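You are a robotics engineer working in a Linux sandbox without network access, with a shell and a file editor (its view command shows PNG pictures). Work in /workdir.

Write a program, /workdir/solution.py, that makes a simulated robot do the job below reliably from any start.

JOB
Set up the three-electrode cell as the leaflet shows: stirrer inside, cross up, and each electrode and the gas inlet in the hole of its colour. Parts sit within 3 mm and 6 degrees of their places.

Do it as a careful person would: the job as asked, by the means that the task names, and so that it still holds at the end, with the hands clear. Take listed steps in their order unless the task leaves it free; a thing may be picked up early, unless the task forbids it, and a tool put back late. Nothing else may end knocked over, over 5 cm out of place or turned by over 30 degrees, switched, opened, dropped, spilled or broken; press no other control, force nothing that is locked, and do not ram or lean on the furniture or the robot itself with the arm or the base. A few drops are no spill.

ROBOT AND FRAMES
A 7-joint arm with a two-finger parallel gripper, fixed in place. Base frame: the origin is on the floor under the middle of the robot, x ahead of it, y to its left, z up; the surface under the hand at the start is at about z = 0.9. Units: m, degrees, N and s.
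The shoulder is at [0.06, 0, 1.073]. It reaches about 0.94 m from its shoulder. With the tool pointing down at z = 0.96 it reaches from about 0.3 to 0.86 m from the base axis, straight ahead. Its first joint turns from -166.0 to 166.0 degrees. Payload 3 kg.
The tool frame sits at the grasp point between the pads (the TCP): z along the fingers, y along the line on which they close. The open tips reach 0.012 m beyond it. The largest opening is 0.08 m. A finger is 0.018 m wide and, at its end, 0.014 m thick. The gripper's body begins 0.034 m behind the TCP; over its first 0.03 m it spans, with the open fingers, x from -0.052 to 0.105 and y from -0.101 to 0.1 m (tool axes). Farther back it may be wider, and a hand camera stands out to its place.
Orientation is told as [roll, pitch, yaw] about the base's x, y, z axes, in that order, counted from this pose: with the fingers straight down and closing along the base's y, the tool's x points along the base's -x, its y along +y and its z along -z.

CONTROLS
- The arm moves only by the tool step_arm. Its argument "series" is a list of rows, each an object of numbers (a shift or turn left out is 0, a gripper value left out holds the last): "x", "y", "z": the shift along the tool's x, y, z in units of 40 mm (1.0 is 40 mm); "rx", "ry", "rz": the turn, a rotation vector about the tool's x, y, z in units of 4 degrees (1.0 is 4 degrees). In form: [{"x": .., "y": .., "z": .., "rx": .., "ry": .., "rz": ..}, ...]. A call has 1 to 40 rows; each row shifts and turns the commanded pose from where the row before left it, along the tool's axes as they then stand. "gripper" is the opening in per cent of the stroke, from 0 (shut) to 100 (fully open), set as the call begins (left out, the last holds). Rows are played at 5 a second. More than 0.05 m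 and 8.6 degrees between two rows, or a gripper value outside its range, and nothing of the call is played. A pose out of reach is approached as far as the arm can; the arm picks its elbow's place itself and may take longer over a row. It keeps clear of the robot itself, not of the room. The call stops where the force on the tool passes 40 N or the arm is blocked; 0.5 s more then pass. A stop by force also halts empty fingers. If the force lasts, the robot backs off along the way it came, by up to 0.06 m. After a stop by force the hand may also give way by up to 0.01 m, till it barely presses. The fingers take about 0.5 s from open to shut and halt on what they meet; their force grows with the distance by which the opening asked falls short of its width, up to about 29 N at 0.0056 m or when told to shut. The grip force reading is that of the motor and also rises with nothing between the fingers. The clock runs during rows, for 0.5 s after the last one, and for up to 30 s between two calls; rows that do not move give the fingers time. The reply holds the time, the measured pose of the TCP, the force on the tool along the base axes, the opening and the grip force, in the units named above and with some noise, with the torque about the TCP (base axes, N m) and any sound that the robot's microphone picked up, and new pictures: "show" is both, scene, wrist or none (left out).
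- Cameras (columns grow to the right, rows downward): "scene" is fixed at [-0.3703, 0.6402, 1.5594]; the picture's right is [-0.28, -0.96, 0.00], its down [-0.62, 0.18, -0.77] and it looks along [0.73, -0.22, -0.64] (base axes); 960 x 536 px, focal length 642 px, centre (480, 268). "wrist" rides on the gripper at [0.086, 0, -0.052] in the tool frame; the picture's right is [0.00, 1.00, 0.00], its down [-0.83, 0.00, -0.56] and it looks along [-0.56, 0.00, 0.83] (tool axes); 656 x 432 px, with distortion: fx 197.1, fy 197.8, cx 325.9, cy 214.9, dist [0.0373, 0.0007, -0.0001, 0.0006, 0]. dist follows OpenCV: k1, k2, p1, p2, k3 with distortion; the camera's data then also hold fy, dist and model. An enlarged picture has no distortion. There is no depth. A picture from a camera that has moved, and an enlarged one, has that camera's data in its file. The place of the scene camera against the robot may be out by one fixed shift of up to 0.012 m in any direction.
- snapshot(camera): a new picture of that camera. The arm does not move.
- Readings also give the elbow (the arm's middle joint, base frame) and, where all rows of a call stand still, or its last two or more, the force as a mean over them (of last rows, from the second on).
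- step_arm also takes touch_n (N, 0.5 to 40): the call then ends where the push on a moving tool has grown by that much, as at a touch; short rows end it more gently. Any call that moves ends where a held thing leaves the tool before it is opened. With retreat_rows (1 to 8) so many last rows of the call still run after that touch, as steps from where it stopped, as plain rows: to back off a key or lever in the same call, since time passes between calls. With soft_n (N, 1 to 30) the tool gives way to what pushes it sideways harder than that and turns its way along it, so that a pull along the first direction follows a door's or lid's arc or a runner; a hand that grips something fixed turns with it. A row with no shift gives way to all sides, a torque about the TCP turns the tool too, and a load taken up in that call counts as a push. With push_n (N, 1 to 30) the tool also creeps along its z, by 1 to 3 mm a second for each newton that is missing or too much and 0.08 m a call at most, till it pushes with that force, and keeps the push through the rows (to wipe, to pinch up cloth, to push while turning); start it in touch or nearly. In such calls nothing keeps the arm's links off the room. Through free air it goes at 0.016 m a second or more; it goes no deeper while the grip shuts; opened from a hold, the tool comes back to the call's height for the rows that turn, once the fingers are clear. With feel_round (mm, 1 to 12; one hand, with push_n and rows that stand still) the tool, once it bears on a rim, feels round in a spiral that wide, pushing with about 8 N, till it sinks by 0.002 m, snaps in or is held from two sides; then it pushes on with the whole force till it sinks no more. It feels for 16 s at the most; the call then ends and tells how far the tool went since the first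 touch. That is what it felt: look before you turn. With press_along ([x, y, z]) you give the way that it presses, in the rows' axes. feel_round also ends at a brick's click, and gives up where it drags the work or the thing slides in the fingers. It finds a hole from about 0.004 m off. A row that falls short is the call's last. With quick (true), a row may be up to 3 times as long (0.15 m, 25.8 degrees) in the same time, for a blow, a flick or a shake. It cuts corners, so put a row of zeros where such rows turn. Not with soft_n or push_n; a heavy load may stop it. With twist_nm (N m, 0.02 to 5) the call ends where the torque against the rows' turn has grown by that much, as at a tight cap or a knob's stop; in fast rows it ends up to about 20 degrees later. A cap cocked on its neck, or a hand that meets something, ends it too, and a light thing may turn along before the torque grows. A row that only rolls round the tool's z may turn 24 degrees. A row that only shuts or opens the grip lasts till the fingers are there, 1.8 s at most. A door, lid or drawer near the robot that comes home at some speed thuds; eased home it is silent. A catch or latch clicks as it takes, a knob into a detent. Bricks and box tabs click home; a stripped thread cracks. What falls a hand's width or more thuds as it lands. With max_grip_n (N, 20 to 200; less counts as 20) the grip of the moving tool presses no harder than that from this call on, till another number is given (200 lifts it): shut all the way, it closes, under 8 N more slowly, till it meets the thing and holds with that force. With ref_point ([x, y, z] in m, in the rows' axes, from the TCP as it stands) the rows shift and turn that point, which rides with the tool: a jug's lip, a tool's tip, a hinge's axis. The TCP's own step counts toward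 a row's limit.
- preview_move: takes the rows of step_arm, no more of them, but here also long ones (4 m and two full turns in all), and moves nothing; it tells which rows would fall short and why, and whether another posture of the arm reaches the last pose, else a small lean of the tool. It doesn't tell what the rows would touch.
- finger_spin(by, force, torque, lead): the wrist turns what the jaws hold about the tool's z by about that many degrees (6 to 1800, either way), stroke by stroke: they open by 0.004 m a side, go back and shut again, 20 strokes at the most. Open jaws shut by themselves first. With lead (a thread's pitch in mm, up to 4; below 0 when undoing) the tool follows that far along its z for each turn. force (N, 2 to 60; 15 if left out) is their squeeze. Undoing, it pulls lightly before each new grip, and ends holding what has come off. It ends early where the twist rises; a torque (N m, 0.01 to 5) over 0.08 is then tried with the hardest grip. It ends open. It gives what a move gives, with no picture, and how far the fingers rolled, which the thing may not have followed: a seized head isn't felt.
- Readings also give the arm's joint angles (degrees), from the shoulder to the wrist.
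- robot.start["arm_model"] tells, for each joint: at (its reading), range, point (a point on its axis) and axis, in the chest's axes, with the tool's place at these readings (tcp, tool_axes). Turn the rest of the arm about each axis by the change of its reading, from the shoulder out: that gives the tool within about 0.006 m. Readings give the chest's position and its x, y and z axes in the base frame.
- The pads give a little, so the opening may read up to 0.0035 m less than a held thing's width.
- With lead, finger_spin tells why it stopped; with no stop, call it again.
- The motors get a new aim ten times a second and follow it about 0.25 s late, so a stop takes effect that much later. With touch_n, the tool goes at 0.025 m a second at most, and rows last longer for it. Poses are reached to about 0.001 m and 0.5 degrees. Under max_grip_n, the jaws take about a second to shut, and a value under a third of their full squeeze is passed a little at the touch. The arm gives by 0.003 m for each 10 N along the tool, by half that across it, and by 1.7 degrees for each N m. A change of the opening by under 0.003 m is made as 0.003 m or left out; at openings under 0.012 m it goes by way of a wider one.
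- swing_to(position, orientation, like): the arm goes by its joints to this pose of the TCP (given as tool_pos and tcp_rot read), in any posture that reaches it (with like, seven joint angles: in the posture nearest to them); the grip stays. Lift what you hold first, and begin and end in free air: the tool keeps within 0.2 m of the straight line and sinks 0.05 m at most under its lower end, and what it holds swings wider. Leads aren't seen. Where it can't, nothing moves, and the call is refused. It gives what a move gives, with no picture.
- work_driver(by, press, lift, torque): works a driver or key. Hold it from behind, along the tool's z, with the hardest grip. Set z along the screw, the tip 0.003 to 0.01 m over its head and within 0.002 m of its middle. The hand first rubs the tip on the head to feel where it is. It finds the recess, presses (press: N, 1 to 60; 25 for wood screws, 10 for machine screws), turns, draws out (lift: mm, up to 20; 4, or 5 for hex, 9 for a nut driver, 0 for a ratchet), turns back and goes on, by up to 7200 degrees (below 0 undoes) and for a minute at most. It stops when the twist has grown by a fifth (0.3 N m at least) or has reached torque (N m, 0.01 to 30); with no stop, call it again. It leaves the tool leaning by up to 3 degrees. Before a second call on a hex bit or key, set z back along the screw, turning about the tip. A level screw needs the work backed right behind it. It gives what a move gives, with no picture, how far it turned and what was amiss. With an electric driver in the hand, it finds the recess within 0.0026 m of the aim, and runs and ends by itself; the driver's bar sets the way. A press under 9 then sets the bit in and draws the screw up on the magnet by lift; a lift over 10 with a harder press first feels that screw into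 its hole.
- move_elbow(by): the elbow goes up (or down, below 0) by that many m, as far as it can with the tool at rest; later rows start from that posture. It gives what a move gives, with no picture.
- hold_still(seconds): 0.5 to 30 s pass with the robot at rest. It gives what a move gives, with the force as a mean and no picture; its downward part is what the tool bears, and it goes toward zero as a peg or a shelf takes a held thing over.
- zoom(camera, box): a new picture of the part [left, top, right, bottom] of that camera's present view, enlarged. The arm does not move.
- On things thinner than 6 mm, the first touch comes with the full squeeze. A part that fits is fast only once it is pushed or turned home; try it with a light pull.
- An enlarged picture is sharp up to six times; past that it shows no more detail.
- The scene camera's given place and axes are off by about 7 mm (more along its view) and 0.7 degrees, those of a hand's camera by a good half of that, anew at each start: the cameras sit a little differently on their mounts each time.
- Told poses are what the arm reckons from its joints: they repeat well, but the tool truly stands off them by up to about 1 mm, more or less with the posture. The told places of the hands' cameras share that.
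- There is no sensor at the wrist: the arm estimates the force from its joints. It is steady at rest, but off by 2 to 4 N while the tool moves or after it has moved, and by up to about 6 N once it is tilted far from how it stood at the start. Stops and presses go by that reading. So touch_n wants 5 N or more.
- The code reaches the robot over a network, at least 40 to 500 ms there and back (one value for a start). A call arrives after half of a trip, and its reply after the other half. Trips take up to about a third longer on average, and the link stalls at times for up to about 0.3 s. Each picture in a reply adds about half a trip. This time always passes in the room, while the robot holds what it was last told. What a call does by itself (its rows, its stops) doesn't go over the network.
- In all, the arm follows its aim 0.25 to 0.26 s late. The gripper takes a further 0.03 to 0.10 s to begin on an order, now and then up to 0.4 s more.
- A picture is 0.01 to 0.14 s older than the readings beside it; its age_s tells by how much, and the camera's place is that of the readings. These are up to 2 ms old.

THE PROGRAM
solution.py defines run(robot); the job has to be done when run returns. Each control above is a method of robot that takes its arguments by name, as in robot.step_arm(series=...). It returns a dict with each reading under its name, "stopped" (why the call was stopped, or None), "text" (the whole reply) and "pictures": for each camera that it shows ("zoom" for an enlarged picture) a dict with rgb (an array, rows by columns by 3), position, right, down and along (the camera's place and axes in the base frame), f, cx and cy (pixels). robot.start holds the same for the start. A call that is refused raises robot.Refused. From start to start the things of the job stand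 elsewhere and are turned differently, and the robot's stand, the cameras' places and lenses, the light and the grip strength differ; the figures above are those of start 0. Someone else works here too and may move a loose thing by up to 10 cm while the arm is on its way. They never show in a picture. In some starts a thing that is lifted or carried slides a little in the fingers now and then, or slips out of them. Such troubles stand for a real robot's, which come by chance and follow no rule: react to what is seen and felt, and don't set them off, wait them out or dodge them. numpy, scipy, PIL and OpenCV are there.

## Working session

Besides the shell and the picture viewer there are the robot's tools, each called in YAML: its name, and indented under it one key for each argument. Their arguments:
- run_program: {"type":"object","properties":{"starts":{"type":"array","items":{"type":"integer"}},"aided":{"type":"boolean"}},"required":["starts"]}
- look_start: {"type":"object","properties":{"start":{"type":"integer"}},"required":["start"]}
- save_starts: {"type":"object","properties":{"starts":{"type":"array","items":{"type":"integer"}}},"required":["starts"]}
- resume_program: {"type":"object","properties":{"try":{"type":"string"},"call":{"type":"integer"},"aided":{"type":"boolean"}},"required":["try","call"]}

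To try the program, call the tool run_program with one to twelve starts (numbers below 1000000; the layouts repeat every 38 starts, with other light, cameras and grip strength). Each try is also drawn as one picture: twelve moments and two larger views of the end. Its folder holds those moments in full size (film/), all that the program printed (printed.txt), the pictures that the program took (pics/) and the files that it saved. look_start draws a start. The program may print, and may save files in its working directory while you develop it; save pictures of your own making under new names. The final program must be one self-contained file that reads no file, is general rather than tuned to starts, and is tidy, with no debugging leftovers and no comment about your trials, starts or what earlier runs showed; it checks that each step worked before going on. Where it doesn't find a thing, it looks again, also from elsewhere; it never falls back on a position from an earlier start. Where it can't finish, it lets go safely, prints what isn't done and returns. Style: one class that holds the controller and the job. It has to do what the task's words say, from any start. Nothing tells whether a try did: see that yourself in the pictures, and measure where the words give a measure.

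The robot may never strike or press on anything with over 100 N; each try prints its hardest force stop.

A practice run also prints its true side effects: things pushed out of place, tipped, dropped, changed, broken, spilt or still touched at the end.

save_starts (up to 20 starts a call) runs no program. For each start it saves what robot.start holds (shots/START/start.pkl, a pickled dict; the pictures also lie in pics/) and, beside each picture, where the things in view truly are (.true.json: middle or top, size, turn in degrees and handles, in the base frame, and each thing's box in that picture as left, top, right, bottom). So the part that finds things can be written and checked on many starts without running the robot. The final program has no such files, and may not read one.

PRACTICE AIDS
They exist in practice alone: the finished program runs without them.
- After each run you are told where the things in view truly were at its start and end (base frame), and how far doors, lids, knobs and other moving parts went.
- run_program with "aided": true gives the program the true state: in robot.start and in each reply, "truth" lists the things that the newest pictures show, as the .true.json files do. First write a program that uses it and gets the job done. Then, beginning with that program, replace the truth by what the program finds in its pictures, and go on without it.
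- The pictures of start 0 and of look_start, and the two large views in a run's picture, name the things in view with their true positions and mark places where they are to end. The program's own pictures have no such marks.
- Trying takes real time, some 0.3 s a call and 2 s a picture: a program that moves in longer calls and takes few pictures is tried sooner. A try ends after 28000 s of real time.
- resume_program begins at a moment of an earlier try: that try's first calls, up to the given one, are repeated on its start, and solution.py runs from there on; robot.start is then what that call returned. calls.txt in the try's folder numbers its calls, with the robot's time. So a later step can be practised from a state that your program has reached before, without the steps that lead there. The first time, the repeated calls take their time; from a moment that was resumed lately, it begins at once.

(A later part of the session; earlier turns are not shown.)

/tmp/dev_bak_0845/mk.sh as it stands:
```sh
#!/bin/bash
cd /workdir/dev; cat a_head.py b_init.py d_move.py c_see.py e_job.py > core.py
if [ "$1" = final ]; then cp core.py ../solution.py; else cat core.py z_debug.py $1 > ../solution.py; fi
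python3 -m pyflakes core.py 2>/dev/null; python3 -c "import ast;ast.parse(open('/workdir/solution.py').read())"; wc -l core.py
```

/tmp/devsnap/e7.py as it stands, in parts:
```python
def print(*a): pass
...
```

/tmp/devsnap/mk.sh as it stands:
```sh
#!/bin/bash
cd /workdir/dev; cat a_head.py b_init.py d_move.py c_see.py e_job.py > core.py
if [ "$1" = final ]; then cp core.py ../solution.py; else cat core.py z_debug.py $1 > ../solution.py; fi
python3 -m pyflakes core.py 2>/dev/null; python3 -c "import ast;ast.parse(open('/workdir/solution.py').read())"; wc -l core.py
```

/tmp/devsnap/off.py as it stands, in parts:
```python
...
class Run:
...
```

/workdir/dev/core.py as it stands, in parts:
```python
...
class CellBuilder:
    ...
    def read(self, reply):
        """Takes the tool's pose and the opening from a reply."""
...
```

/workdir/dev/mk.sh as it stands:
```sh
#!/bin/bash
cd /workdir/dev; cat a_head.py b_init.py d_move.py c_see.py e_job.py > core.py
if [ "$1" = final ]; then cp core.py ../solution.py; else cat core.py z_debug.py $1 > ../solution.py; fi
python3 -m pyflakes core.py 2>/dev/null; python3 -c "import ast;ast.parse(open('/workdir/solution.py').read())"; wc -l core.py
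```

```bash
cd /workdir; cat dev/lg.sh dev/seg.sh; awk '/===== stirrer/{p=1} /===== lid/{p=0} p' runs/036_start30/log.txt | cut -c1-210 | head -90
```

```text
#!/bin/bash
# key lines of a run's log
grep -v '^  #' /workdir/runs/$1/log.txt | grep -E "${2:-.}" | cut -c1-${3:-150}
#!/bin/bash
# seg.sh RUN from to : log lines between two call numbers, short
awk -v a=$2 -v b=$3 '/^  #/{n=substr($1,2)+0} n>=a && n<=b' /workdir/runs/$1/log.txt | grep -v "^fit stand\|^spot \(${4:-xx}\)" | sed 's/mean force.*//; s/; the commanded.*err/ err/; s/the force on the tool changed by as much as was asked/TOUCH/; s/  */ /g; s/'"'"'//g; s/rows //; s/\] \[[^]]*\]$/]/' | cut -c1-${5:-170}
===== stirrer
  #48 t102 rows 8  [ 451.9  405.3 1270.1] [0.2, 3.2, 46.0] F [1.0, 0.1, -0.3] w 0.0722 0.0  err [-0.5  0.7 -0.1] [ 0.2 -0.2  0. ]
spot stand [49, 50, 51, 52] 4 ERR -0.4 -0.2 -0.3 a-0.4 lean 0.0/0
spot stirrer [49, 50, 51, 52] 9 ERR -2.8 3.2 4.6 a1.3 lean 28.0/29
spot lid [49, 50, 51, 52] 6 ERR -1.2 1.8 -3.1 a-0.0 lean 0.1/0
spot yellow [49, 50, 51, 52] 5 ERR 0.2 -0.3 -0.3 lean 0.0/0
spot blue [49, 50, 51, 52] 5 ERR 0.1 0.1 -0.3 lean 0.0/0
spot red [49, 50, 51, 52] 5 ERR 0.1 -0.5 -0.3 lean 0.0/0
spot green [49, 50, 51, 52] 5 ERR 0.1 -0.1 -0.3 lean 0.0/0
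  #53 t110 rows 10  [ 409.   625.2 1016.5] [0.1, -0.1, 0.1] F [1.3, 1.3, -0.2] w 0.0722 0.0  err [ 0.5 -1.1 -0.4] [0.1 0.1 0.1]
  #54 t111 rows 4 {'gripper': 100.0} [ 409.1  625.2 1016.4] [0.1, -0.1, 0.1] F [1.1, 1.0, -0.2] w 0.0799 0.1 mean force: [1.12, 1.0, -0.19]
spot stirrer [55] 7 ERR -1.2 4.2 5.5 a-3.1 lean 31.1/29
  #56 t117 rows 21  [423.7 720.5 986.7] [1.7, -21.1, 113.9] F [0.3, -0.4, 0.0] w 0.0799 0.1  err [-0.4  0.3 -0.1] [-0.   0.1 -0.1]
grip stirrer r 822 roll 50 slant 10 40 True room 19.6
spot stirrer [57] 6 ERR -2.1 4.5 5.5 a-4.8 lean 31.1/29
fit stirrer [55, 57] share 0.82 moved [-0.4 -0.9 -0.1] ERR -2.0 2.6 6.2 a-2.7 lean 28.5/29
fit stirrer [55, 57] share 0.82 moved [-0. -0.  0.] ERR -2.0 2.6 6.2 a-2.7 lean 28.5/29
  #58 t120 rows 4 {'gripper': 50.0} [423.7 720.5 986.9] [1.7, -21.1, 113.9] F [0.2, -0.4, 0.1] w 0.04 0.1 mean force: [0.23, -0.45, 0.07]
  #59 t121 rows 3  [421.1 728.3 974.8] [4.0, -18.1, 113.5] F [0.2, 1.0, -0.9] w 0.04 0.1  err [ 0.1 -0.  -0.1] [-0.2 -0.1  0.1]
  #60 t123 rows 6 {'touch_n': 7.0} [416.4 734.5 951.1] [3.9, -18.1, 113.4] F [0.5, -0.1, 0.1] w 0.04 0.0  err [-0.1 -0.1  0. ] [-0.1  0.  -0.1]
  #61 t125 rows 6 {'touch_n': 7.0} [412.9 739.9 932.6] [3.9, -18.1, 113.5] F [0.4, -0.5, -0.4] w 0.04 0.1  err [0.1 0.3 0.4] [ 0.  -0.   0.1]
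  #62 t127 rows 4 {'touch_n': 7.0} [410.7 742.1 922.8] [3.9, -18.1, 113.5] F [-0.8, 0.3, -0.1] w 0.04 0.0  err [-0.2 -0.1  0.1] [ 0. -0. -0.]
  #63 t128 rows 4 {'gripper': 25.0} [410.7 742.  922.6] [3.9, -18.1, 113.5] F [-0.8, 0.4, -0.1] w 0.0206 18.9 mean force: [-0.74, 0.35, -0.06]
  #64 t130 rows 4 {'gripper': 32.99999999999999} [410.7 742.  922.6] [3.9, -18.1, 113.5] F [-0.8, 0.4, -0.1] w 0.0266 0.2 mean force: [-0.78, 0.38, -0.1]
  #65 t132 rows 4 {'gripper': 25.0} [410.7 742.  922.5] [3.9, -18.1, 113.5] F [-0.8, 0.4, -0.1] w 0.0206 17.1 mean force: [-0.83, 0.36, -0.09]
stirrer prior ERR -2.2 2.6 5.0 a-1.7 lean 28.5/29
  #66 t134 rows 4  [410.7 741.9 952.4] [3.9, -18.1, 113.5] F [-0.2, 0.3, -0.5] w 0.0206 17.7  err [-0.1 -0.  -0.1] [ 0. -0. -0.]
PRINT relay stirrer
  #67 t136 rows 8  [439.3 661.4 949.2] [0.0, 10.0, 100.1] F [-0.4, -0.3, -0.7] w 0.0206 17.5  err [ 0.4 -0.   0.1] [ 0.2  0.1 -0. ]
stirrer prior ERR -0.2 0.6 -1.3 a0.9 lean 0.3/0
  #68 t137 rows 3  [439.6 661.2 939.5] [0.0, 9.9, 100.0] F [0.6, -0.4, -0.1] w 0.0206 17.2  err [0.1 0.2 0.3] [ 0.3  0.2 -0.1]
  #69 t139 rows 4 {'touch_n': 7.0} [440.  661.2 931.3] [0.0, 9.9, 100.0] F [0.8, 0.6, 0.3] w 0.0206 16.3  err [0.1 0.5 0.1] [ 0. -0. -0.]
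  #70 t140 rows 3 {'touch_n': 7.0} [439.7 660.9 925.1] [0.0, 9.9, 100.1] F [0.3, -0.3, 0.4] w 0.0206 17.3  err [-0.1  0.2 -0.1] [-0.   0.   0.1]
  #71 t142 rows 7 {'touch_n': 7.0} [439.  660.8 918.4] [0.0, 9.9, 100.0] F [0.5, 0.1, 2.7] w 0.0206 17.5  err [-0.3 -0.5  1.2] [ 0.  -0.  -0.1]
  #72 t144 rows 4 {'touch_n': 7.0} [439.2 661.  918.3] [0.0, 10.0, 100.1] F [0.8, -0.4, 2.0] w 0.0206 17.2 stopped in row 3: the force on the tool changed by as much as was asked; the commanded pose now lies on
  #73 t145 rows 4 {'gripper': 30.75} [439.2 660.3 917.9] [0.1, 10.5, 100.1] F [0.8, -0.1, 1.0] w 0.0246 0.0 mean force: [0.8, -0.13, 1.19]
  #74 t148 rows 7  [436.2 669.9 976.6] [-0.5, 10.3, 100.0] F [-0.7, -0.2, -0.2] w 0.0246 0.1  err [-0.9 -1.4 -0.4] [-0.6  0.2 -0.1]
  #75 t149 rows 4 {'gripper': 40.75} [436.2 669.9 976.7] [-0.5, 10.3, 100.0] F [-0.7, -0.2, -0.2] w 0.0326 0.1 mean force: [-0.68, -0.26, -0.22]
  #76 t150 rows 7  [436.2 669.9 976.6] [-0.5, 10.3, 100.0] F [-0.7, -0.2, -0.2] w 0.0326 0.0 out of reach, approached as far as the arm can: row 1 (row 1: the arm is stretched; short by 0.012 m and 0.0 degrees)
===== stirrer
  #77 t154 rows 13  [ 453.5  405.1 1270.7] [0.2, 3.1, 46.0] F [0.1, 0.6, 0.1] w 0.0326 0.1  err [0.4 1.7 0.5] [ 0.2 -0.1  0.1]
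spot stand [78, 79, 80, 81] 4 ERR -0.2 1.1 -0.3 a-0.4 lean 0.0/0
spot stirrer [78, 79, 80, 81] 6 ERR -0.1 2.5 -1.2 a-0.1 lean 0.3/0
spot lid [78, 79, 80, 81] 6 ERR -1.3 3.3 -3.0 a-0.1 lean 0.2/0
spot yellow [78, 79, 80, 81] 5 ERR 0.3 0.3 -0.3 lean 0.0/0
spot blue [78, 79, 80, 81] 5 ERR 0.3 0.8 -0.3 lean 0.0/0
spot red [78, 79, 80, 81] 5 ERR 0.1 0.1 -0.3 lean 0.0/0
spot green [78, 79, 80, 81] 5 ERR 0.3 0.6 -0.3 lean 0.0/0
  #82 t159 rows 11  [ 368.1  681.8 1010.1] [0.4, 0.0, 73.9] F [1.4, 0.4, 0.0] w 0.0326 0.0  err [ 0.6 -0.3 -0.4] [ 0.1  0.  -0. ]
  #83 t161 rows 4 {'gripper': 100.0} [ 368.1  681.7 1010.1] [0.4, 0.0, 73.9] F [1.5, 0.2, 0.1] w 0.0799 0.0 mean force: [1.44, 0.23, 0.08]
spot stirrer [84] 3 ERR -0.1 0.3 -1.2 a0.5 lean 0.3/0
  #85 t163 rows 3  [440.8 658.6 989.5] [0.2, 0.0, 74.7] F [-0.1, -0.2, 0.1] w 0.0799 0.0  err [ 0.6  0.4 -0.6] [-0.1  0.   0.2]
grip stirrer r 760 roll 15 slant 0 30 True room 42.3
spot stirrer [86] 3 ERR -0.5 0.5 -1.2 a0.3 lean 0.3/0
fit stirrer [84, 86] share 0.89 moved [ 0.4  0.1 -0. ] ERR -0.3 -0.0 -0.3 a0.0 lean 1.4/0
fit stirrer [84, 86] share 0.97 moved [ 0.  0. -0.] ERR -0.5 -0.0 -0.3 a0.3 lean 0.1/0
  #87 t166 rows 4 {'gripper': 37.5} [440.7 658.8 989.9] [0.2, 0.0, 74.7] F [-0.1, -0.2, 0.2] w 0.0298 0.0 mean force: [-0.06, -0.12, 0.24]
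  #88 t167 rows 3  [439.3 657.2 976.7] [-0.3, -0.2, 74.2] F [0.5, -0.8, -0.8] w 0.0298 0.1  err [-0.7  0.2  0.7] [-0.2  0.1 -0.1]
  #89 t169 rows 7 {'touch_n': 7.0} [439.9 657.9 950.9] [-0.3, -0.2, 74.2] F [0.2, 0.2, 1.0] w 0.0298 0.1  err [ 0.1  0.5 -0.1] [-0. -0. -0.]
  #90 t171 rows 5 {'touch_n': 7.0} [439.1 658.2 930.5] [-0.3, -0.2, 74.2] F [-0.6, 0.1, 0.4] w 0.0298 0.0  err [ 0.2 -0.4 -0.5] [-0. -0. -0.]
  #91 t172 rows 4 {'touch_n': 7.0} [439.3 658.7 921. ] [-0.3, -0.2, 74.2] F [-0.5, 0.5, 1.4] w 0.0298 0.0  err [ 0.7 -0.3 -0. ] [-0. -0. -0.]
  #92 t174 rows 4 {'gripper': 17.5} [439.3 658.7 921.1] [-0.3, -0.2, 74.2] F [-0.5, 0.5, 1.3] w 0.0139 0.1 mean force: [-0.51, 0.48, 1.34]
  #93 t176 rows 4 {'gripper': 25.499999999999996} [439.3 658.7 921.1] [-0.3, -0.2, 74.2] F [-0.5, 0.5, 1.3] w 0.0209 0.1 mean force: [-0.48, 0.47, 1.35]
  #94 t178 rows 4 {'gripper': 17.5} [439.3 658.7 921.1] [-0.3, -0.2, 74.2] F [-0.5, 0.5, 1.4] w 0.0139 0.1 mean force: [-0.49, 0.52, 1.34]
  #95 t180 rows 4 {'gripper': 37.5} [439.3 658.7 921.1] [-0.3, -0.2, 74.2] F [-0.5, 0.4, 1.3] w 0.0298 0.1 mean force: [-0.46, 0.48, 1.32]
  #96 t181 rows 2 {'touch_n': 7.0} [439.2 658.4 920.1] [-0.3, -0.2, 74.2] F [-0.1, 0.3, 1.5] w 0.0298 0.1  err [-0.3 -0.   0. ] [-0. -0. -0.]
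  #97 t183 rows 4 {'gripper': 17.5} [439.2 658.3 920.1] [-0.3, -0.2, 74.2] F [-0.2, 0.3, 1.5] w 0.0139 0.1 mean force: [-0.14, 0.31, 1.49]
  #98 t184 rows 4 {'gripper': 25.499999999999996} [439.2 658.4 920.1] [-0.3, -0.2, 74.2] F [-0.1, 0.3, 1.5] w 0.0209 0.1 mean force: [-0.14, 0.33, 1.52]
  #99 t186 rows 4 {'gripper': 17.5} [439.2 658.3 920.1] [-0.3, -0.2, 74.2] F [-0.2, 0.3, 1.5] w 0.0139 0.0 mean force: [-0.14, 0.3, 1.53]
  #100 t188 rows 4 {'gripper': 37.5} [439.2 658.3 920.1] [-0.3, -0.2, 74.2] F [-0.2, 0.3, 1.5] w 0.0298 0.1 mean force: [-0.16, 0.29, 1.53]
  #101 t189 rows 2 {'touch_n': 7.0} [439.2 658.5 919. ] [-0.3, -0.2, 74.2] F [-0.1, 0.1, 1.2] w 0.0298 0.1  err [ 0.2 -0.1 -0.1] [-0. -0. -0.]
  #102 t191 rows 4 {'gripper': 17.5} [439.2 658.5 919. ] [-0.3, -0.2, 74.2] F [-0.1, 0.1, 1.1] w 0.0139 0.0 mean force: [-0.1, 0.15, 1.1]
  #103 t192 rows 4 {'gripper': 25.499999999999996} [439.2 658.5 919. ] [-0.3, -0.2, 74.2] F [-0.2, 0.2, 1.1] w 0.0209 0.0 mean force: [-0.13, 0.18, 1.09]
  #104 t194 rows 4 {'gripper': 17.5} [439.2 658.5 919. ] [-0.3, -0.2, 74.2] F [-0.1, 0.2, 1.1] w 0.0139 0.0 mean force: [-0.14, 0.21, 1.12]
  #105 t196 rows 4 {'gripper': 37.5} [439.2 658.5 919. ] [-0.3, -0.2, 74.2] F [-0.2, 0.2, 1.1] w 0.0298 0.1 mean force: [-0.14, 0.2, 1.13]
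  #106 t197 rows 2 {'touch_n': 7.0} [439.4 658.1 917.8] [-0.3, -0.2, 74.2] F [-0.3, 0.2, 1.3] w 0.0298 0.1  err [-0.3  0.3 -0.2] [-0. -0. -0.]
  #107 t199 rows 4 {'gripper': 17.5} [439.5 658.1 917.8] [-0.3, -0.2, 74.2] F [-0.3, 0.2, 1.3] w 0.0139 0.0 mean force: [-0.34, 0.2, 1.33]
  #108 t200 rows 4 {'gripper': 25.499999999999996} [439.5 658.1 917.9] [-0.3, -0.2, 74.2] F [-0.4, 0.2, 1.2] w 0.0209 0.0 mean force: [-0.36, 0.18, 1.28]
  #109 t202 rows 4 {'gripper': 17.5} [439.5 658.1 917.9] [-0.3, -0.2, 74.2] F [-0.4, 0.1, 1.2] w 0.0139 0.1 mean force: [-0.39, 0.18, 1.24]
  #110 t204 rows 4 {'gripper': 37.5} [439.5 658.1 917.9] [-0.3, -0.2, 74.2] F [-0.4, 0.3, 1.2] w 0.0298 0.1 mean force: [-0.43, 0.19, 1.26]
  #111 t205 rows 2 {'touch_n': 7.0} [439.3 658.2 917. ] [-0.3, -0.2, 74.2] F [0.0, 0.4, 1.0] w 0.0298 0.1  err [ 0.  -0.2  0.1] [-0. -0. -0.]
  #112 t207 rows 4 {'gripper': 17.5} [439.3 658.2 917. ] [-0.3, -0.2, 74.2] F [0.1, 0.5, 1.1] w 0.0139 0.0 mean force: [0.09, 0.47, 1.07]
  #113 t209 rows 4 {'gripper': 25.499999999999996} [439.3 658.1 917. ] [-0.3, -0.2, 74.2] F [0.1, 0.5, 1.1] w 0.0209 0.0 mean force: [0.09, 0.5, 1.08]
  #114 t210 rows 4 {'gripper': 17.5} [439.3 658.2 917. ] [-0.3, -0.2, 74.2] F [0.1, 0.5, 1.1] w 0.0139 0.0 mean force: [0.1, 0.5, 1.09]
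PRINT Trouble: the fingers did not close on the stirrer as they should.
  #115 t212 rows 4 {'gripper': 30.0} [439.3 658.1 917. ] [-0.3, -0.2, 74.2] F [0.1, 0.5, 1.1] w 0.0238 0.1 mean force: [0.1, 0.51, 1.1]
  #116 t214 rows 7  [439.1 657.7 987.1] [-0.3, -0.2, 74.2] F [0.1, 0.1, -0.3] w 0.0238 0.1  err [-0.2  0.3  0.1] [-0. -0. -0.]
===== stirrer
  #117 t217 rows 11  [ 453.2  406.5 1270.8] [0.2, 3.3, 46.1] F [0.3, -0.6, 0.2] w 0.0238 0.1  err [1.2 1.1 0.7] [ 0.2 -0.3  0.1]
spot stand [118, 119, 120, 121] 4 ERR -0.3 0.6 -0.3 a-0.4 lean 0.0/0
```

```bash
cd /workdir; grep -E "^mount|^fit stand" runs/036_start64/log.txt | tail -8 | cut -c1-200; awk '/===== lid/{p=1} /===== yellow/{p=0} p' runs/036_start64/log.txt | grep -v "^spot" | cut -c1-250 | head -70
```

```text
fit stand [5, 7, 9, 11, 13, 15] share 0.52 moved [ 0.1 -0.2  0.3] ERR -0.5 13.4 1.1 a179.8 lean 0.0/0
fit stand [5, 7, 9, 11, 13, 15] share 0.31 moved [ 3.3 -3.  -0.1] ERR -3.9 3.3 0.8 a-90.4 lean 0.0/0
mount [-3.3  0.8  0.9] [-0.41  0.45 -0.16] bench 900.83
fit stand [37] share 0.98 moved [0.2 0.1 0. ] ERR 0.1 0.0 0.8 a-0.2 lean 0.0/0
fit stand [68] share 0.86 moved [ 0.6 -0.5  0. ] ERR 0.2 -0.2 0.8 a-0.1 lean 0.0/0
fit stand [99] share 0.77 moved [-0.5 -0.5  0. ] ERR -0.0 -0.2 0.8 a-0.1 lean 0.0/0
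fit stand [112] share 0.82 moved [0.1 0.1 0. ] ERR 0.0 -0.1 0.8 a-0.2 lean 0.0/0
fit stand [115] share 0.94 moved [0. 0. 0.] ERR 0.1 -0.0 0.8 a-0.3 lean 0.0/0
===== lid
  #80 t150 rows 5  [ 240.4  533.2 1275. ] [-0.1, 3.2, 71.1] F [0.2, 0.9, 0.9] w 0.0269 0.0  err [0.3 0.3 1.3] [-0.1 -0.2  0.1]
  #85 t155 rows 11  [ 230.9  382.1 1010.3] [-0.1, 0.0, 131.2] F [0.1, 1.4, 0.6] w 0.0269 0.0  err [-0.1  0.4 -0.6] [-0.2  0.2 -0.1]
  #86 t156 rows 4 {'gripper': 100.0} [ 230.8  382.2 1010.3] [-0.1, 0.0, 131.2] F [0.1, 1.4, 0.6] w 0.08 0.1 mean force: [0.15, 1.39, 0.62]
  #88 t158 rows 3  [286.9 431.  991.7] [0.2, 0.1, 131.3] F [-0.2, 0.1, 1.8] w 0.08 0.0  err [0.1 0.2 0. ] [ 0.2 -0.1 -0.1]
grip lid r 487 roll 69 slant 0 80 True room 25.0
fit lid [87, 89] share 1.00 moved [-0.   0.1  0.1] ERR 0.3 -0.1 0.9 a0.4 lean 0.1/0
  #90 t160 rows 4 {'gripper': 100.0} [286.8 430.8 991.7] [0.2, 0.1, 131.3] F [-0.2, 0.0, 1.8] w 0.08 0.1 mean force: [-0.21, 0.01, 1.83]
  #91 t161 rows 3  [287.1 431.1 975.9] [0.2, 0.1, 131.3] F [-0.4, 0.5, 2.0] w 0.08 0.1  err [ 0.1  0.4 -0.5] [ 0.2 -0.2 -0.1]
  #92 t163 rows 6 {'touch_n': 7.0} [286.  430.4 951.7] [0.2, 0.1, 131.3] F [0.1, 0.5, 1.6] w 0.08 0.1  err [ 0.2 -0.9  0.3] [ 0. -0. -0.]
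  #93 t165 rows 6 {'touch_n': 7.0} [286.7 431.3 931.1] [0.2, 0.1, 131.3] F [0.2, 0.4, 1.5] w 0.08 0.0  err [ 0.4  0.2 -0.3] [ 0. -0. -0.]
  #94 t166 rows 4 {'touch_n': 7.0} [287.4 430.9 921.5] [-0.1, 0.0, 131.7] F [-0.3, 0.1, 1.2] w 0.08 0.0  err [-0.4  0.4  0.1] [-0.3  0.1  0.4]
  #95 t168 rows 4 {'gripper': 0.0} [287.2 430.9 921.4] [0.0, 0.1, 131.7] F [-0.6, 0.1, 0.8] w 0.0582 39.7 mean force: [-0.55, -0.01, 0.92]
see lid 96 [ 0.3 -0.3 -0.1] [-0.   0.1  0.1] prior ERR -0.5 0.1 0.9 a0.4 lean 0.1/0
  #97 t170 rows 4  [287.2 430.5 951.5] [0.0, 0.0, 131.7] F [-1.3, -0.2, -2.1] w 0.0582 39.9  err [-0.3 -0.3  0.1] [0.  0.1 0. ]
  #98 t176 rows 25  [ 251.9  556.5 1052.2] [0.1, 0.2, -132.1] F [0.9, 0.5, -0.3] w 0.0582 39.9  err [ 0.1  0.1 -0.1] [ 0.1  0.  -0.2]
fit stand [99] share 0.77 moved [-0.5 -0.5  0. ] ERR -0.0 -0.2 0.8 a-0.1 lean 0.0/0
see lid 100 [ 0.  -0.3 -0. ] [-0.  0.  0.] prior ERR 0.2 -0.2 0.7 a0.6 lean 0.1/0
  #101 t177 rows 2  [ 251.3  555.8 1045.8] [0.1, 0.2, -131.6] F [-0.1, 1.6, -0.9] w 0.0582 39.9  err [0.3 0.3 0.5] [0.1 0.  0.2]
  #102 t178 rows 4 {'touch_n': 7.0} [ 252.6  556.5 1037.5] [0.1, 0.2, -131.6] F [-0.3, 0.3, -1.4] w 0.0582 39.9  err [-1.1 -0.2  0.2] [ 0. -0.  0.]
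  #103 t180 rows 3 {'touch_n': 7.0} [ 251.2  555.8 1031. ] [0.1, 0.2, -131.6] F [0.4, 1.2, -0.2] w 0.0582 39.6  err [ 0.4  0.4 -0.3] [ 0. -0.  0.]
  #104 t182 rows 7 {'touch_n': 7.0} [ 251.3  555.7 1024. ] [-0.1, 0.4, -131.4] F [-3.7, 0.5, 2.9] w 0.0582 39.9  err [0.4 0.2 0.7] [-0.2 -0.2  0.2]
  #105 t184 rows 9 {'touch_n': 7.0} [ 251.4  556.2 1011. ] [0.0, 0.2, -131.3] F [-4.2, 2.7, 2.9] w 0.0582 39.3 stopped in row 7: the force on the tool changed by as much as was asked; the commanded pose now lies on the row's line, as far along as the
PRINT feel lid
  #106 t188 rows 3 {'push_n': 9.0, 'feel_round': 2.5, 'press_along': [-0.003490651415223732, 2.168404344971009e-19, 0.9999939076577904]} [ 250.9  556.4 1010.6] [0.1, 0.2, -132.1] F [-1.5, 1.0, 2.0] w 0.0582 39.8 mean force: [-2.19, 2.28, 8.12] | the 
  #107 t190 rows 4 {'touch_n': 7.0} [ 250.9  556.3 1010.7] [0.0, 0.3, -132.1] F [-2.6, -0.3, 1.3] w 0.0582 39.6 stopped in row 3: the force on the tool changed by as much as was asked; the commanded pose now lies on the row's line, as far along as th
PRINT feel lid
  #108 t194 rows 3 {'push_n': 9.0, 'feel_round': 2.5, 'press_along': [-0.00523596383141958, 2.168404344971009e-19, 0.999986292247427]} [ 250.9  556.4 1010.7] [-0.1, 0.0, -132.1] F [-2.0, 1.0, 0.1] w 0.0582 40.7 mean force: [-2.03, -1.09, 6.61] | the 
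  #109 t195 rows 4 {'touch_n': 7.0} [ 250.9  556.4 1010.7] [-0.1, 0.0, -132.1] F [-1.2, -1.1, 0.4] w 0.0582 40.2 stopped in row 2: the force on the tool changed by as much as was asked; the commanded pose now lies on the row's line, as far along as t
  #110 t197 rows 7  [ 251.1  556.6 1051.2] [-0.1, 0.0, -132.2] F [0.0, 0.3, -1.4] w 0.0582 40.0  err [-0.3 -0.  -0.1] [ 0.  -0.  -0.1]
PRINT not in lid
  #111 t198 rows 2  [ 251.8  556.2 1052.2] [-0.1, 0.0, -132.3] F [-1.1, 0.6, -1.4] w 0.0582 40.1  err [-0.3  0.2 -0.1] [-0.1  0.2 -0.5]
fit stand [112] share 0.82 moved [0.1 0.1 0. ] ERR 0.0 -0.1 0.8 a-0.2 lean 0.0/0
see lid 113 [ 1.4 -0.   0.4] [ 0.8 19.6  0.8] prior ERR -0.7 -0.3 14.7 a2.4 lean 0.2/19
PRINT in hand lid [ 4.3 -0.5 20.3] change [ 4.6 -0.2 -0.1] [ 0.9 19.6  0.9]
  #114 t201 rows 4  [ 253.3  557.4 1052.5] [0.7, -19.1, -130.8] F [-0.2, 1.2, -0.4] w 0.0582 40.1  err [ 0.4 -0.2 -0.1] [ 0.  -0.3  0.3]
fit stand [115] share 0.94 moved [0. 0. 0.] ERR 0.1 -0.0 0.8 a-0.3 lean 0.0/0
see lid 116 [ 0.1 -0.  -0. ] [ 0.1 -0.   0.1] prior ERR -0.4 0.1 0.9 a0.1 lean 0.3/0
  #117 t202 rows 2  [ 253.5  558.4 1045.4] [0.8, -19.5, -131.3] F [-1.4, 0.3, 0.7] w 0.0582 40.1  err [-0.4  0.3  0.1] [ 0.   0.1 -0.1]
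  #118 t203 rows 3 {'touch_n': 7.0} [ 253.3  558.2 1037.4] [0.8, -19.5, -131.3] F [-0.9, 1.5, 0.7] w 0.0582 39.9  err [-0.1  0.3  0. ] [ 0. -0.  0.]
  #119 t204 rows 3 {'touch_n': 7.0} [ 253.3  557.3 1031.9] [0.8, -19.5, -131.3] F [-1.2, 1.9, 0.4] w 0.0582 40.4  err [ 0.7 -0.3  0.3] [ 0. -0.  0.]
  #120 t206 rows 7 {'touch_n': 7.0} [ 253.6  558.2 1025.3] [0.6, -19.5, -131.0] F [-0.4, -0.5, 0.8] w 0.0582 40.0 stopped in row 7: the force on the tool changed by as much as was asked; the commanded pose now lies on the row's line, as far along as 
PRINT feel lid
  #121 t225 rows 3 {'push_n': 9.0, 'feel_round': 2.5, 'press_along': [0.3338068592337709, -0.009871138193733295, 0.9425898054611274]} [ 252.5  558.  1004.1] [0.9, -19.0, -128.7] F [8.5, 4.2, 8.3] w 0.0582 39.8 mean force: [-0.05, -0.33, 7.57] | the t
  #122 t226 rows 2 {'touch_n': 7.0} [ 252.1  558.  1004. ] [0.9, -19.0, -129.4] F [7.2, 1.8, 13.1] w 0.0582 40.3  err [0.9 0.3 1.9] [-0.2  0.  -0.7]
  #123 t228 rows 4 {'gripper': 87.24999999999997} [ 252.2  558.  1004.1] [0.9, -19.1, -129.4] F [-0.1, 0.0, 0.8] w 0.0694 0.0 mean force: [-0.11, -0.01, 0.89]
  #124 t230 rows 7  [ 259.1  573.  1054.3] [1.0, -19.5, -129.0] F [-0.4, 0.3, 1.1] w 0.0694 0.0  err [ 1.3  3.4 -7.3] [0.2 0.4 0.4]
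  #125 t236 rows 27  [ 248.   558.1 1098.2] [0.2, -0.1, 71.0] F [0.2, -0.4, 0.9] w 0.0694 0.0  err [ 0.5 -0.5  0.8] [0.2 0.1 0. ]
fit lid [126] share 1.00 moved [-0.6 -0.1  0. ] ERR 0.1 -0.7 0.8 a-0.1 lean 0.0/0
  #127 t238 rows 4 {'gripper': 96.75} [ 248.1  558.1 1098.2] [0.2, -0.1, 71.1] F [0.3, -0.3, 0.9] w 0.0774 0.1 mean force: [0.3, -0.3, 0.89]
  #128 t240 rows 7  [ 248.4  557.6 1168.1] [0.1, 0.0, 71.1] F [0.6, 0.9, 0.4] w 0.0774 0.0  err [-0.3  0.2 -0.1] [-0.1 -0.1 -0. ]
```

```bash
cd /workdir; python3 - <<'EOF'
exec(open('/workdir/dev/off.py').read())
r=Run('036_start30'); last=None
for n,m in r.meta.items():
    t=m['truth'].get('stirrer disc')
    if t and t!=last: print(n,t['centre'],t['yaw'],t['tilt']); last=t
EOF
grep -c . runs/036_start68/log.txt; awk '/===== stirrer/{p=1} /===== lid/{p=0} p' runs/036_start68/log.txt | grep -E "PRINT|stirrer" | cut -c1-150
```

```text
3 [0.409, 0.745, 0.91] -45.0 29
78 [0.44, 0.658, 0.907] -61.0 0
118 [0.412, 0.562, 0.907] -32.0 0
137 [0.554, 0.511, 1.035] 30.0 0
146 [0.554, 0.511, 0.941] 31.0 0
178 [0.554, 0.512, 0.94] 31.0 0
300 [0.554, 0.512, 0.94] 30.0 0
376
===== stirrer
spot stirrer [49, 50, 51, 52] 8 ERR 3.4 4.7 4.4 a-7.4 lean 15.8/29
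spot stirrer [55] 7 ERR -0.1 1.8 6.6 a-4.7 lean 28.3/29
grip stirrer r 821 roll 47 slant 10 40 True room 25.1
spot stirrer [57] 5 ERR -1.3 2.5 6.6 a-3.6 lean 28.3/29
fit stirrer [55, 57] share 0.65 moved [-0.1  0.8  0.1] ERR -0.8 2.1 7.8 a-4.2 lean 31.9/29
fit stirrer [55, 57] share 0.65 moved [ 0. -0.  0.] ERR -0.8 2.1 7.8 a-4.3 lean 31.9/29
stirrer prior ERR -2.7 4.1 4.2 a-1.3 lean 31.9/22
PRINT relay stirrer
stirrer prior ERR -0.1 1.0 -0.4 a2.0 lean 0.1/10
===== stirrer
spot stirrer [93, 94, 95, 96] 6 ERR 1.8 2.7 -2.2 a0.1 lean 0.2/0
spot stirrer [99] 3 ERR 1.3 0.1 -2.2 a0.4 lean 0.2/0
grip stirrer r 760 roll 13 slant 0 30 True room 40.2
spot stirrer [101] 3 ERR -0.3 1.6 -2.2 a0.2 lean 0.2/0
fit stirrer [99, 101] share 0.71 moved [ 0.5 -0.8  0.1] ERR -0.5 -1.8 2.1 a-0.0 lean 3.5/0
fit stirrer [99, 101] share 0.69 moved [ 0.1  0.  -0.1] ERR -1.0 -1.2 2.0 a0.3 lean 0.1/0
stirrer prior ERR -0.2 -1.1 2.2 a-0.7 lean 0.1/0
PRINT Trouble: the stirrer slipped out of the fingers.
===== stirrer
spot stirrer [115, 116, 117] 216 ERR 1.6 1.4 1.0 a-0.9 lean 0.0/0
spot stirrer [120] 3 ERR -0.4 -0.5 1.0 a-0.4 lean 0.0/0
grip stirrer r 758 roll 13 slant 0 30 True room 42.3
spot stirrer [122] 4 ERR -0.4 -0.0 1.0 a-0.6 lean 0.0/0
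fit stirrer [120, 122] share 0.81 moved [ 0.1 -0.4  0.1] ERR -0.4 -0.7 1.7 a-0.7 lean 1.4/0
fit stirrer [120, 122] share 0.81 moved [ 0.  0. -0.] ERR -0.6 -0.5 1.6 a-0.5 lean 0.1/0
stirrer prior ERR 0.1 -0.5 1.5 a-0.5 lean 0.1/0
stirrer prior ERR 0.9 -0.5 2.2 a0.1 lean 0.1/0
spot stirrer [142] 3 ERR -0.3 -0.4 1.0 a0.1 lean 0.0/0
PRINT draw stirrer [2.2 0.3] -0.0 slant 0
spot stirrer [151] 3 ERR -0.3 -0.4 1.0 a0.3 lean 0.0/0
PRINT draw stirrer [2.2 0.4] -0.0 slant 0
spot stirrer [160] 2 ERR -0.1 -0.1 1.0 a-0.6 lean 0.0/0
```

```bash
cd /workdir; cat /tmp/st.py; for r in runs/03[126]_*; do b=$(grep -m1 '^mount' $r/log.txt | awk '{print $NF}'); echo "$(basename $r) bench $b $(grep -E '^fit stirrer \[[0-9]+, ' $r/log.txt | sed 's/.*share \([0-9.]*\).*ERR [^ ]* [^ ]* \([^ ]*\).*lean \(.*\)/\1:\2/' | tr '\n' ' ') $(grep -c 'stirrer slipped' $r/log.txt) $(grep -c 'draw stirrer' $r/log.txt)"; done
```

```text
import re,glob,sys
rows=[]
for f in sorted(glob.glob('/workdir/runs/*/log.txt')):
    run=f.split('/')[-2]
    if run<sys.argv[1]: continue
    L=open(f).read().split('\n')
    for i,l in enumerate(L):
        if "'gripper': 17.5" in l and i+2<len(L) and "'gripper': 25.4" in L[i+1]:
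            z=float(re.search(r'\[\s*(-?[\d.]+)\s+(-?[\d.]+)\s+([\d.]+)\s*\]',l).group(3))
            w=[re.search(r' w ([\d.]+) ([\d.]+)',x).groups() for x in (l,L[i+2])]
            fit=[x for x in L[:i] if x.startswith('fit stirrer')][-1].split('ERR')[1].split(' lean')[0]
            bench=[x for x in L[:i] if x.startswith('mount')][-1].split('bench')[1]
            nxt=[x for x in L[i:] if x.startswith(('PRINT','spot stirrer','====='))][:2]
            rows.append((z,run,w,fit,bench,' ; '.join(n[:60] for n in nxt)))
for r in sorted(rows): print(*r)
031_start38 bench 900.57 0.90:0.9  0 0
031_start40 bench 900.09 0.82:-0.5 0.73:0.1  0 0
031_start41 bench 900.27 0.90:0.8 0.92:0.0  0 0
031_start43 bench 900.64 0.94:1.7 0.84:0.7 0.87:1.3 0.98:0.8  1 0
031_start44 bench 899.9 0.89:-0.1 0.90:0.1  0 0
031_start45 bench 900.91 0.89:0.5  0 0
031_start46 bench 900.69 0.97:0.6 0.76:0.6 0.95:0.9 0.97:0.6  0 0
031_start47 bench 900.49 1.00:0.7 0.73:1.5  0 0
031_start48 bench 900.1 0.89:-0.2  0 0
031_start49 bench 900.18  0 0
031_start51 bench 900.32 0.77:1.2  0 0
031_start53 bench 900.33 0.77:-0.8  0 0
032_start39 bench 900.75 0.94:0.1 0.47:0.6 0.85:-0.3 0.87:0.7  0 1
032_start42 bench 900.03 0.89:0.2  0 0
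032_start49 bench 900.83 0.89:1.1  0 0
032_start50 bench 900.18 0.87:1.0  0 0
032_start52 bench 900.6 0.94:1.6 0.82:1.5  0 0
032_start54 bench 901.35 0.92:1.0  0 0
032_start55 bench 899.25 0.87:-0.4  0 0
032_start56 bench 900.62 0.84:0.5  0 0
032_start57 bench 900.57 0.85:1.1  0 0
032_start79 bench 900.45 0.82:0.8  0 0
032_start81 bench 901.58 0.89:2.0 0.87:2.0  0 0
032_start82 bench 900.64 0.81:0.9  0 0
036_start106 bench 901.08 0.73:7.7 0.73:7.7 0.79:1.1 0.79:1.1  0 1
036_start24 bench 900.23 0.95:-0.4 0.97:-0.4 0.89:1.1 0.92:1.0  1 0
036_start26 bench 900.4 0.85:-0.3 0.85:-0.3  0 0
036_start30 bench 899.73 0.82:6.2 0.82:6.2 0.89:-0.3 0.97:-0.3 0.85:-0.1 0.92:-0.2  0 0
036_start64 bench 900.83 0.48:0.4 0.48:0.3  0 0
036_start68 bench 901.02 0.65:7.8 0.65:7.8 0.71:2.1 0.69:2.0 0.81:1.7 0.81:1.6  1 2
```

```bash
cd /workdir; dev/mk.sh final; cp solution.py dev/old/final_b.py; awk 'length>120' solution.py
```

```text
1406 core.py
```

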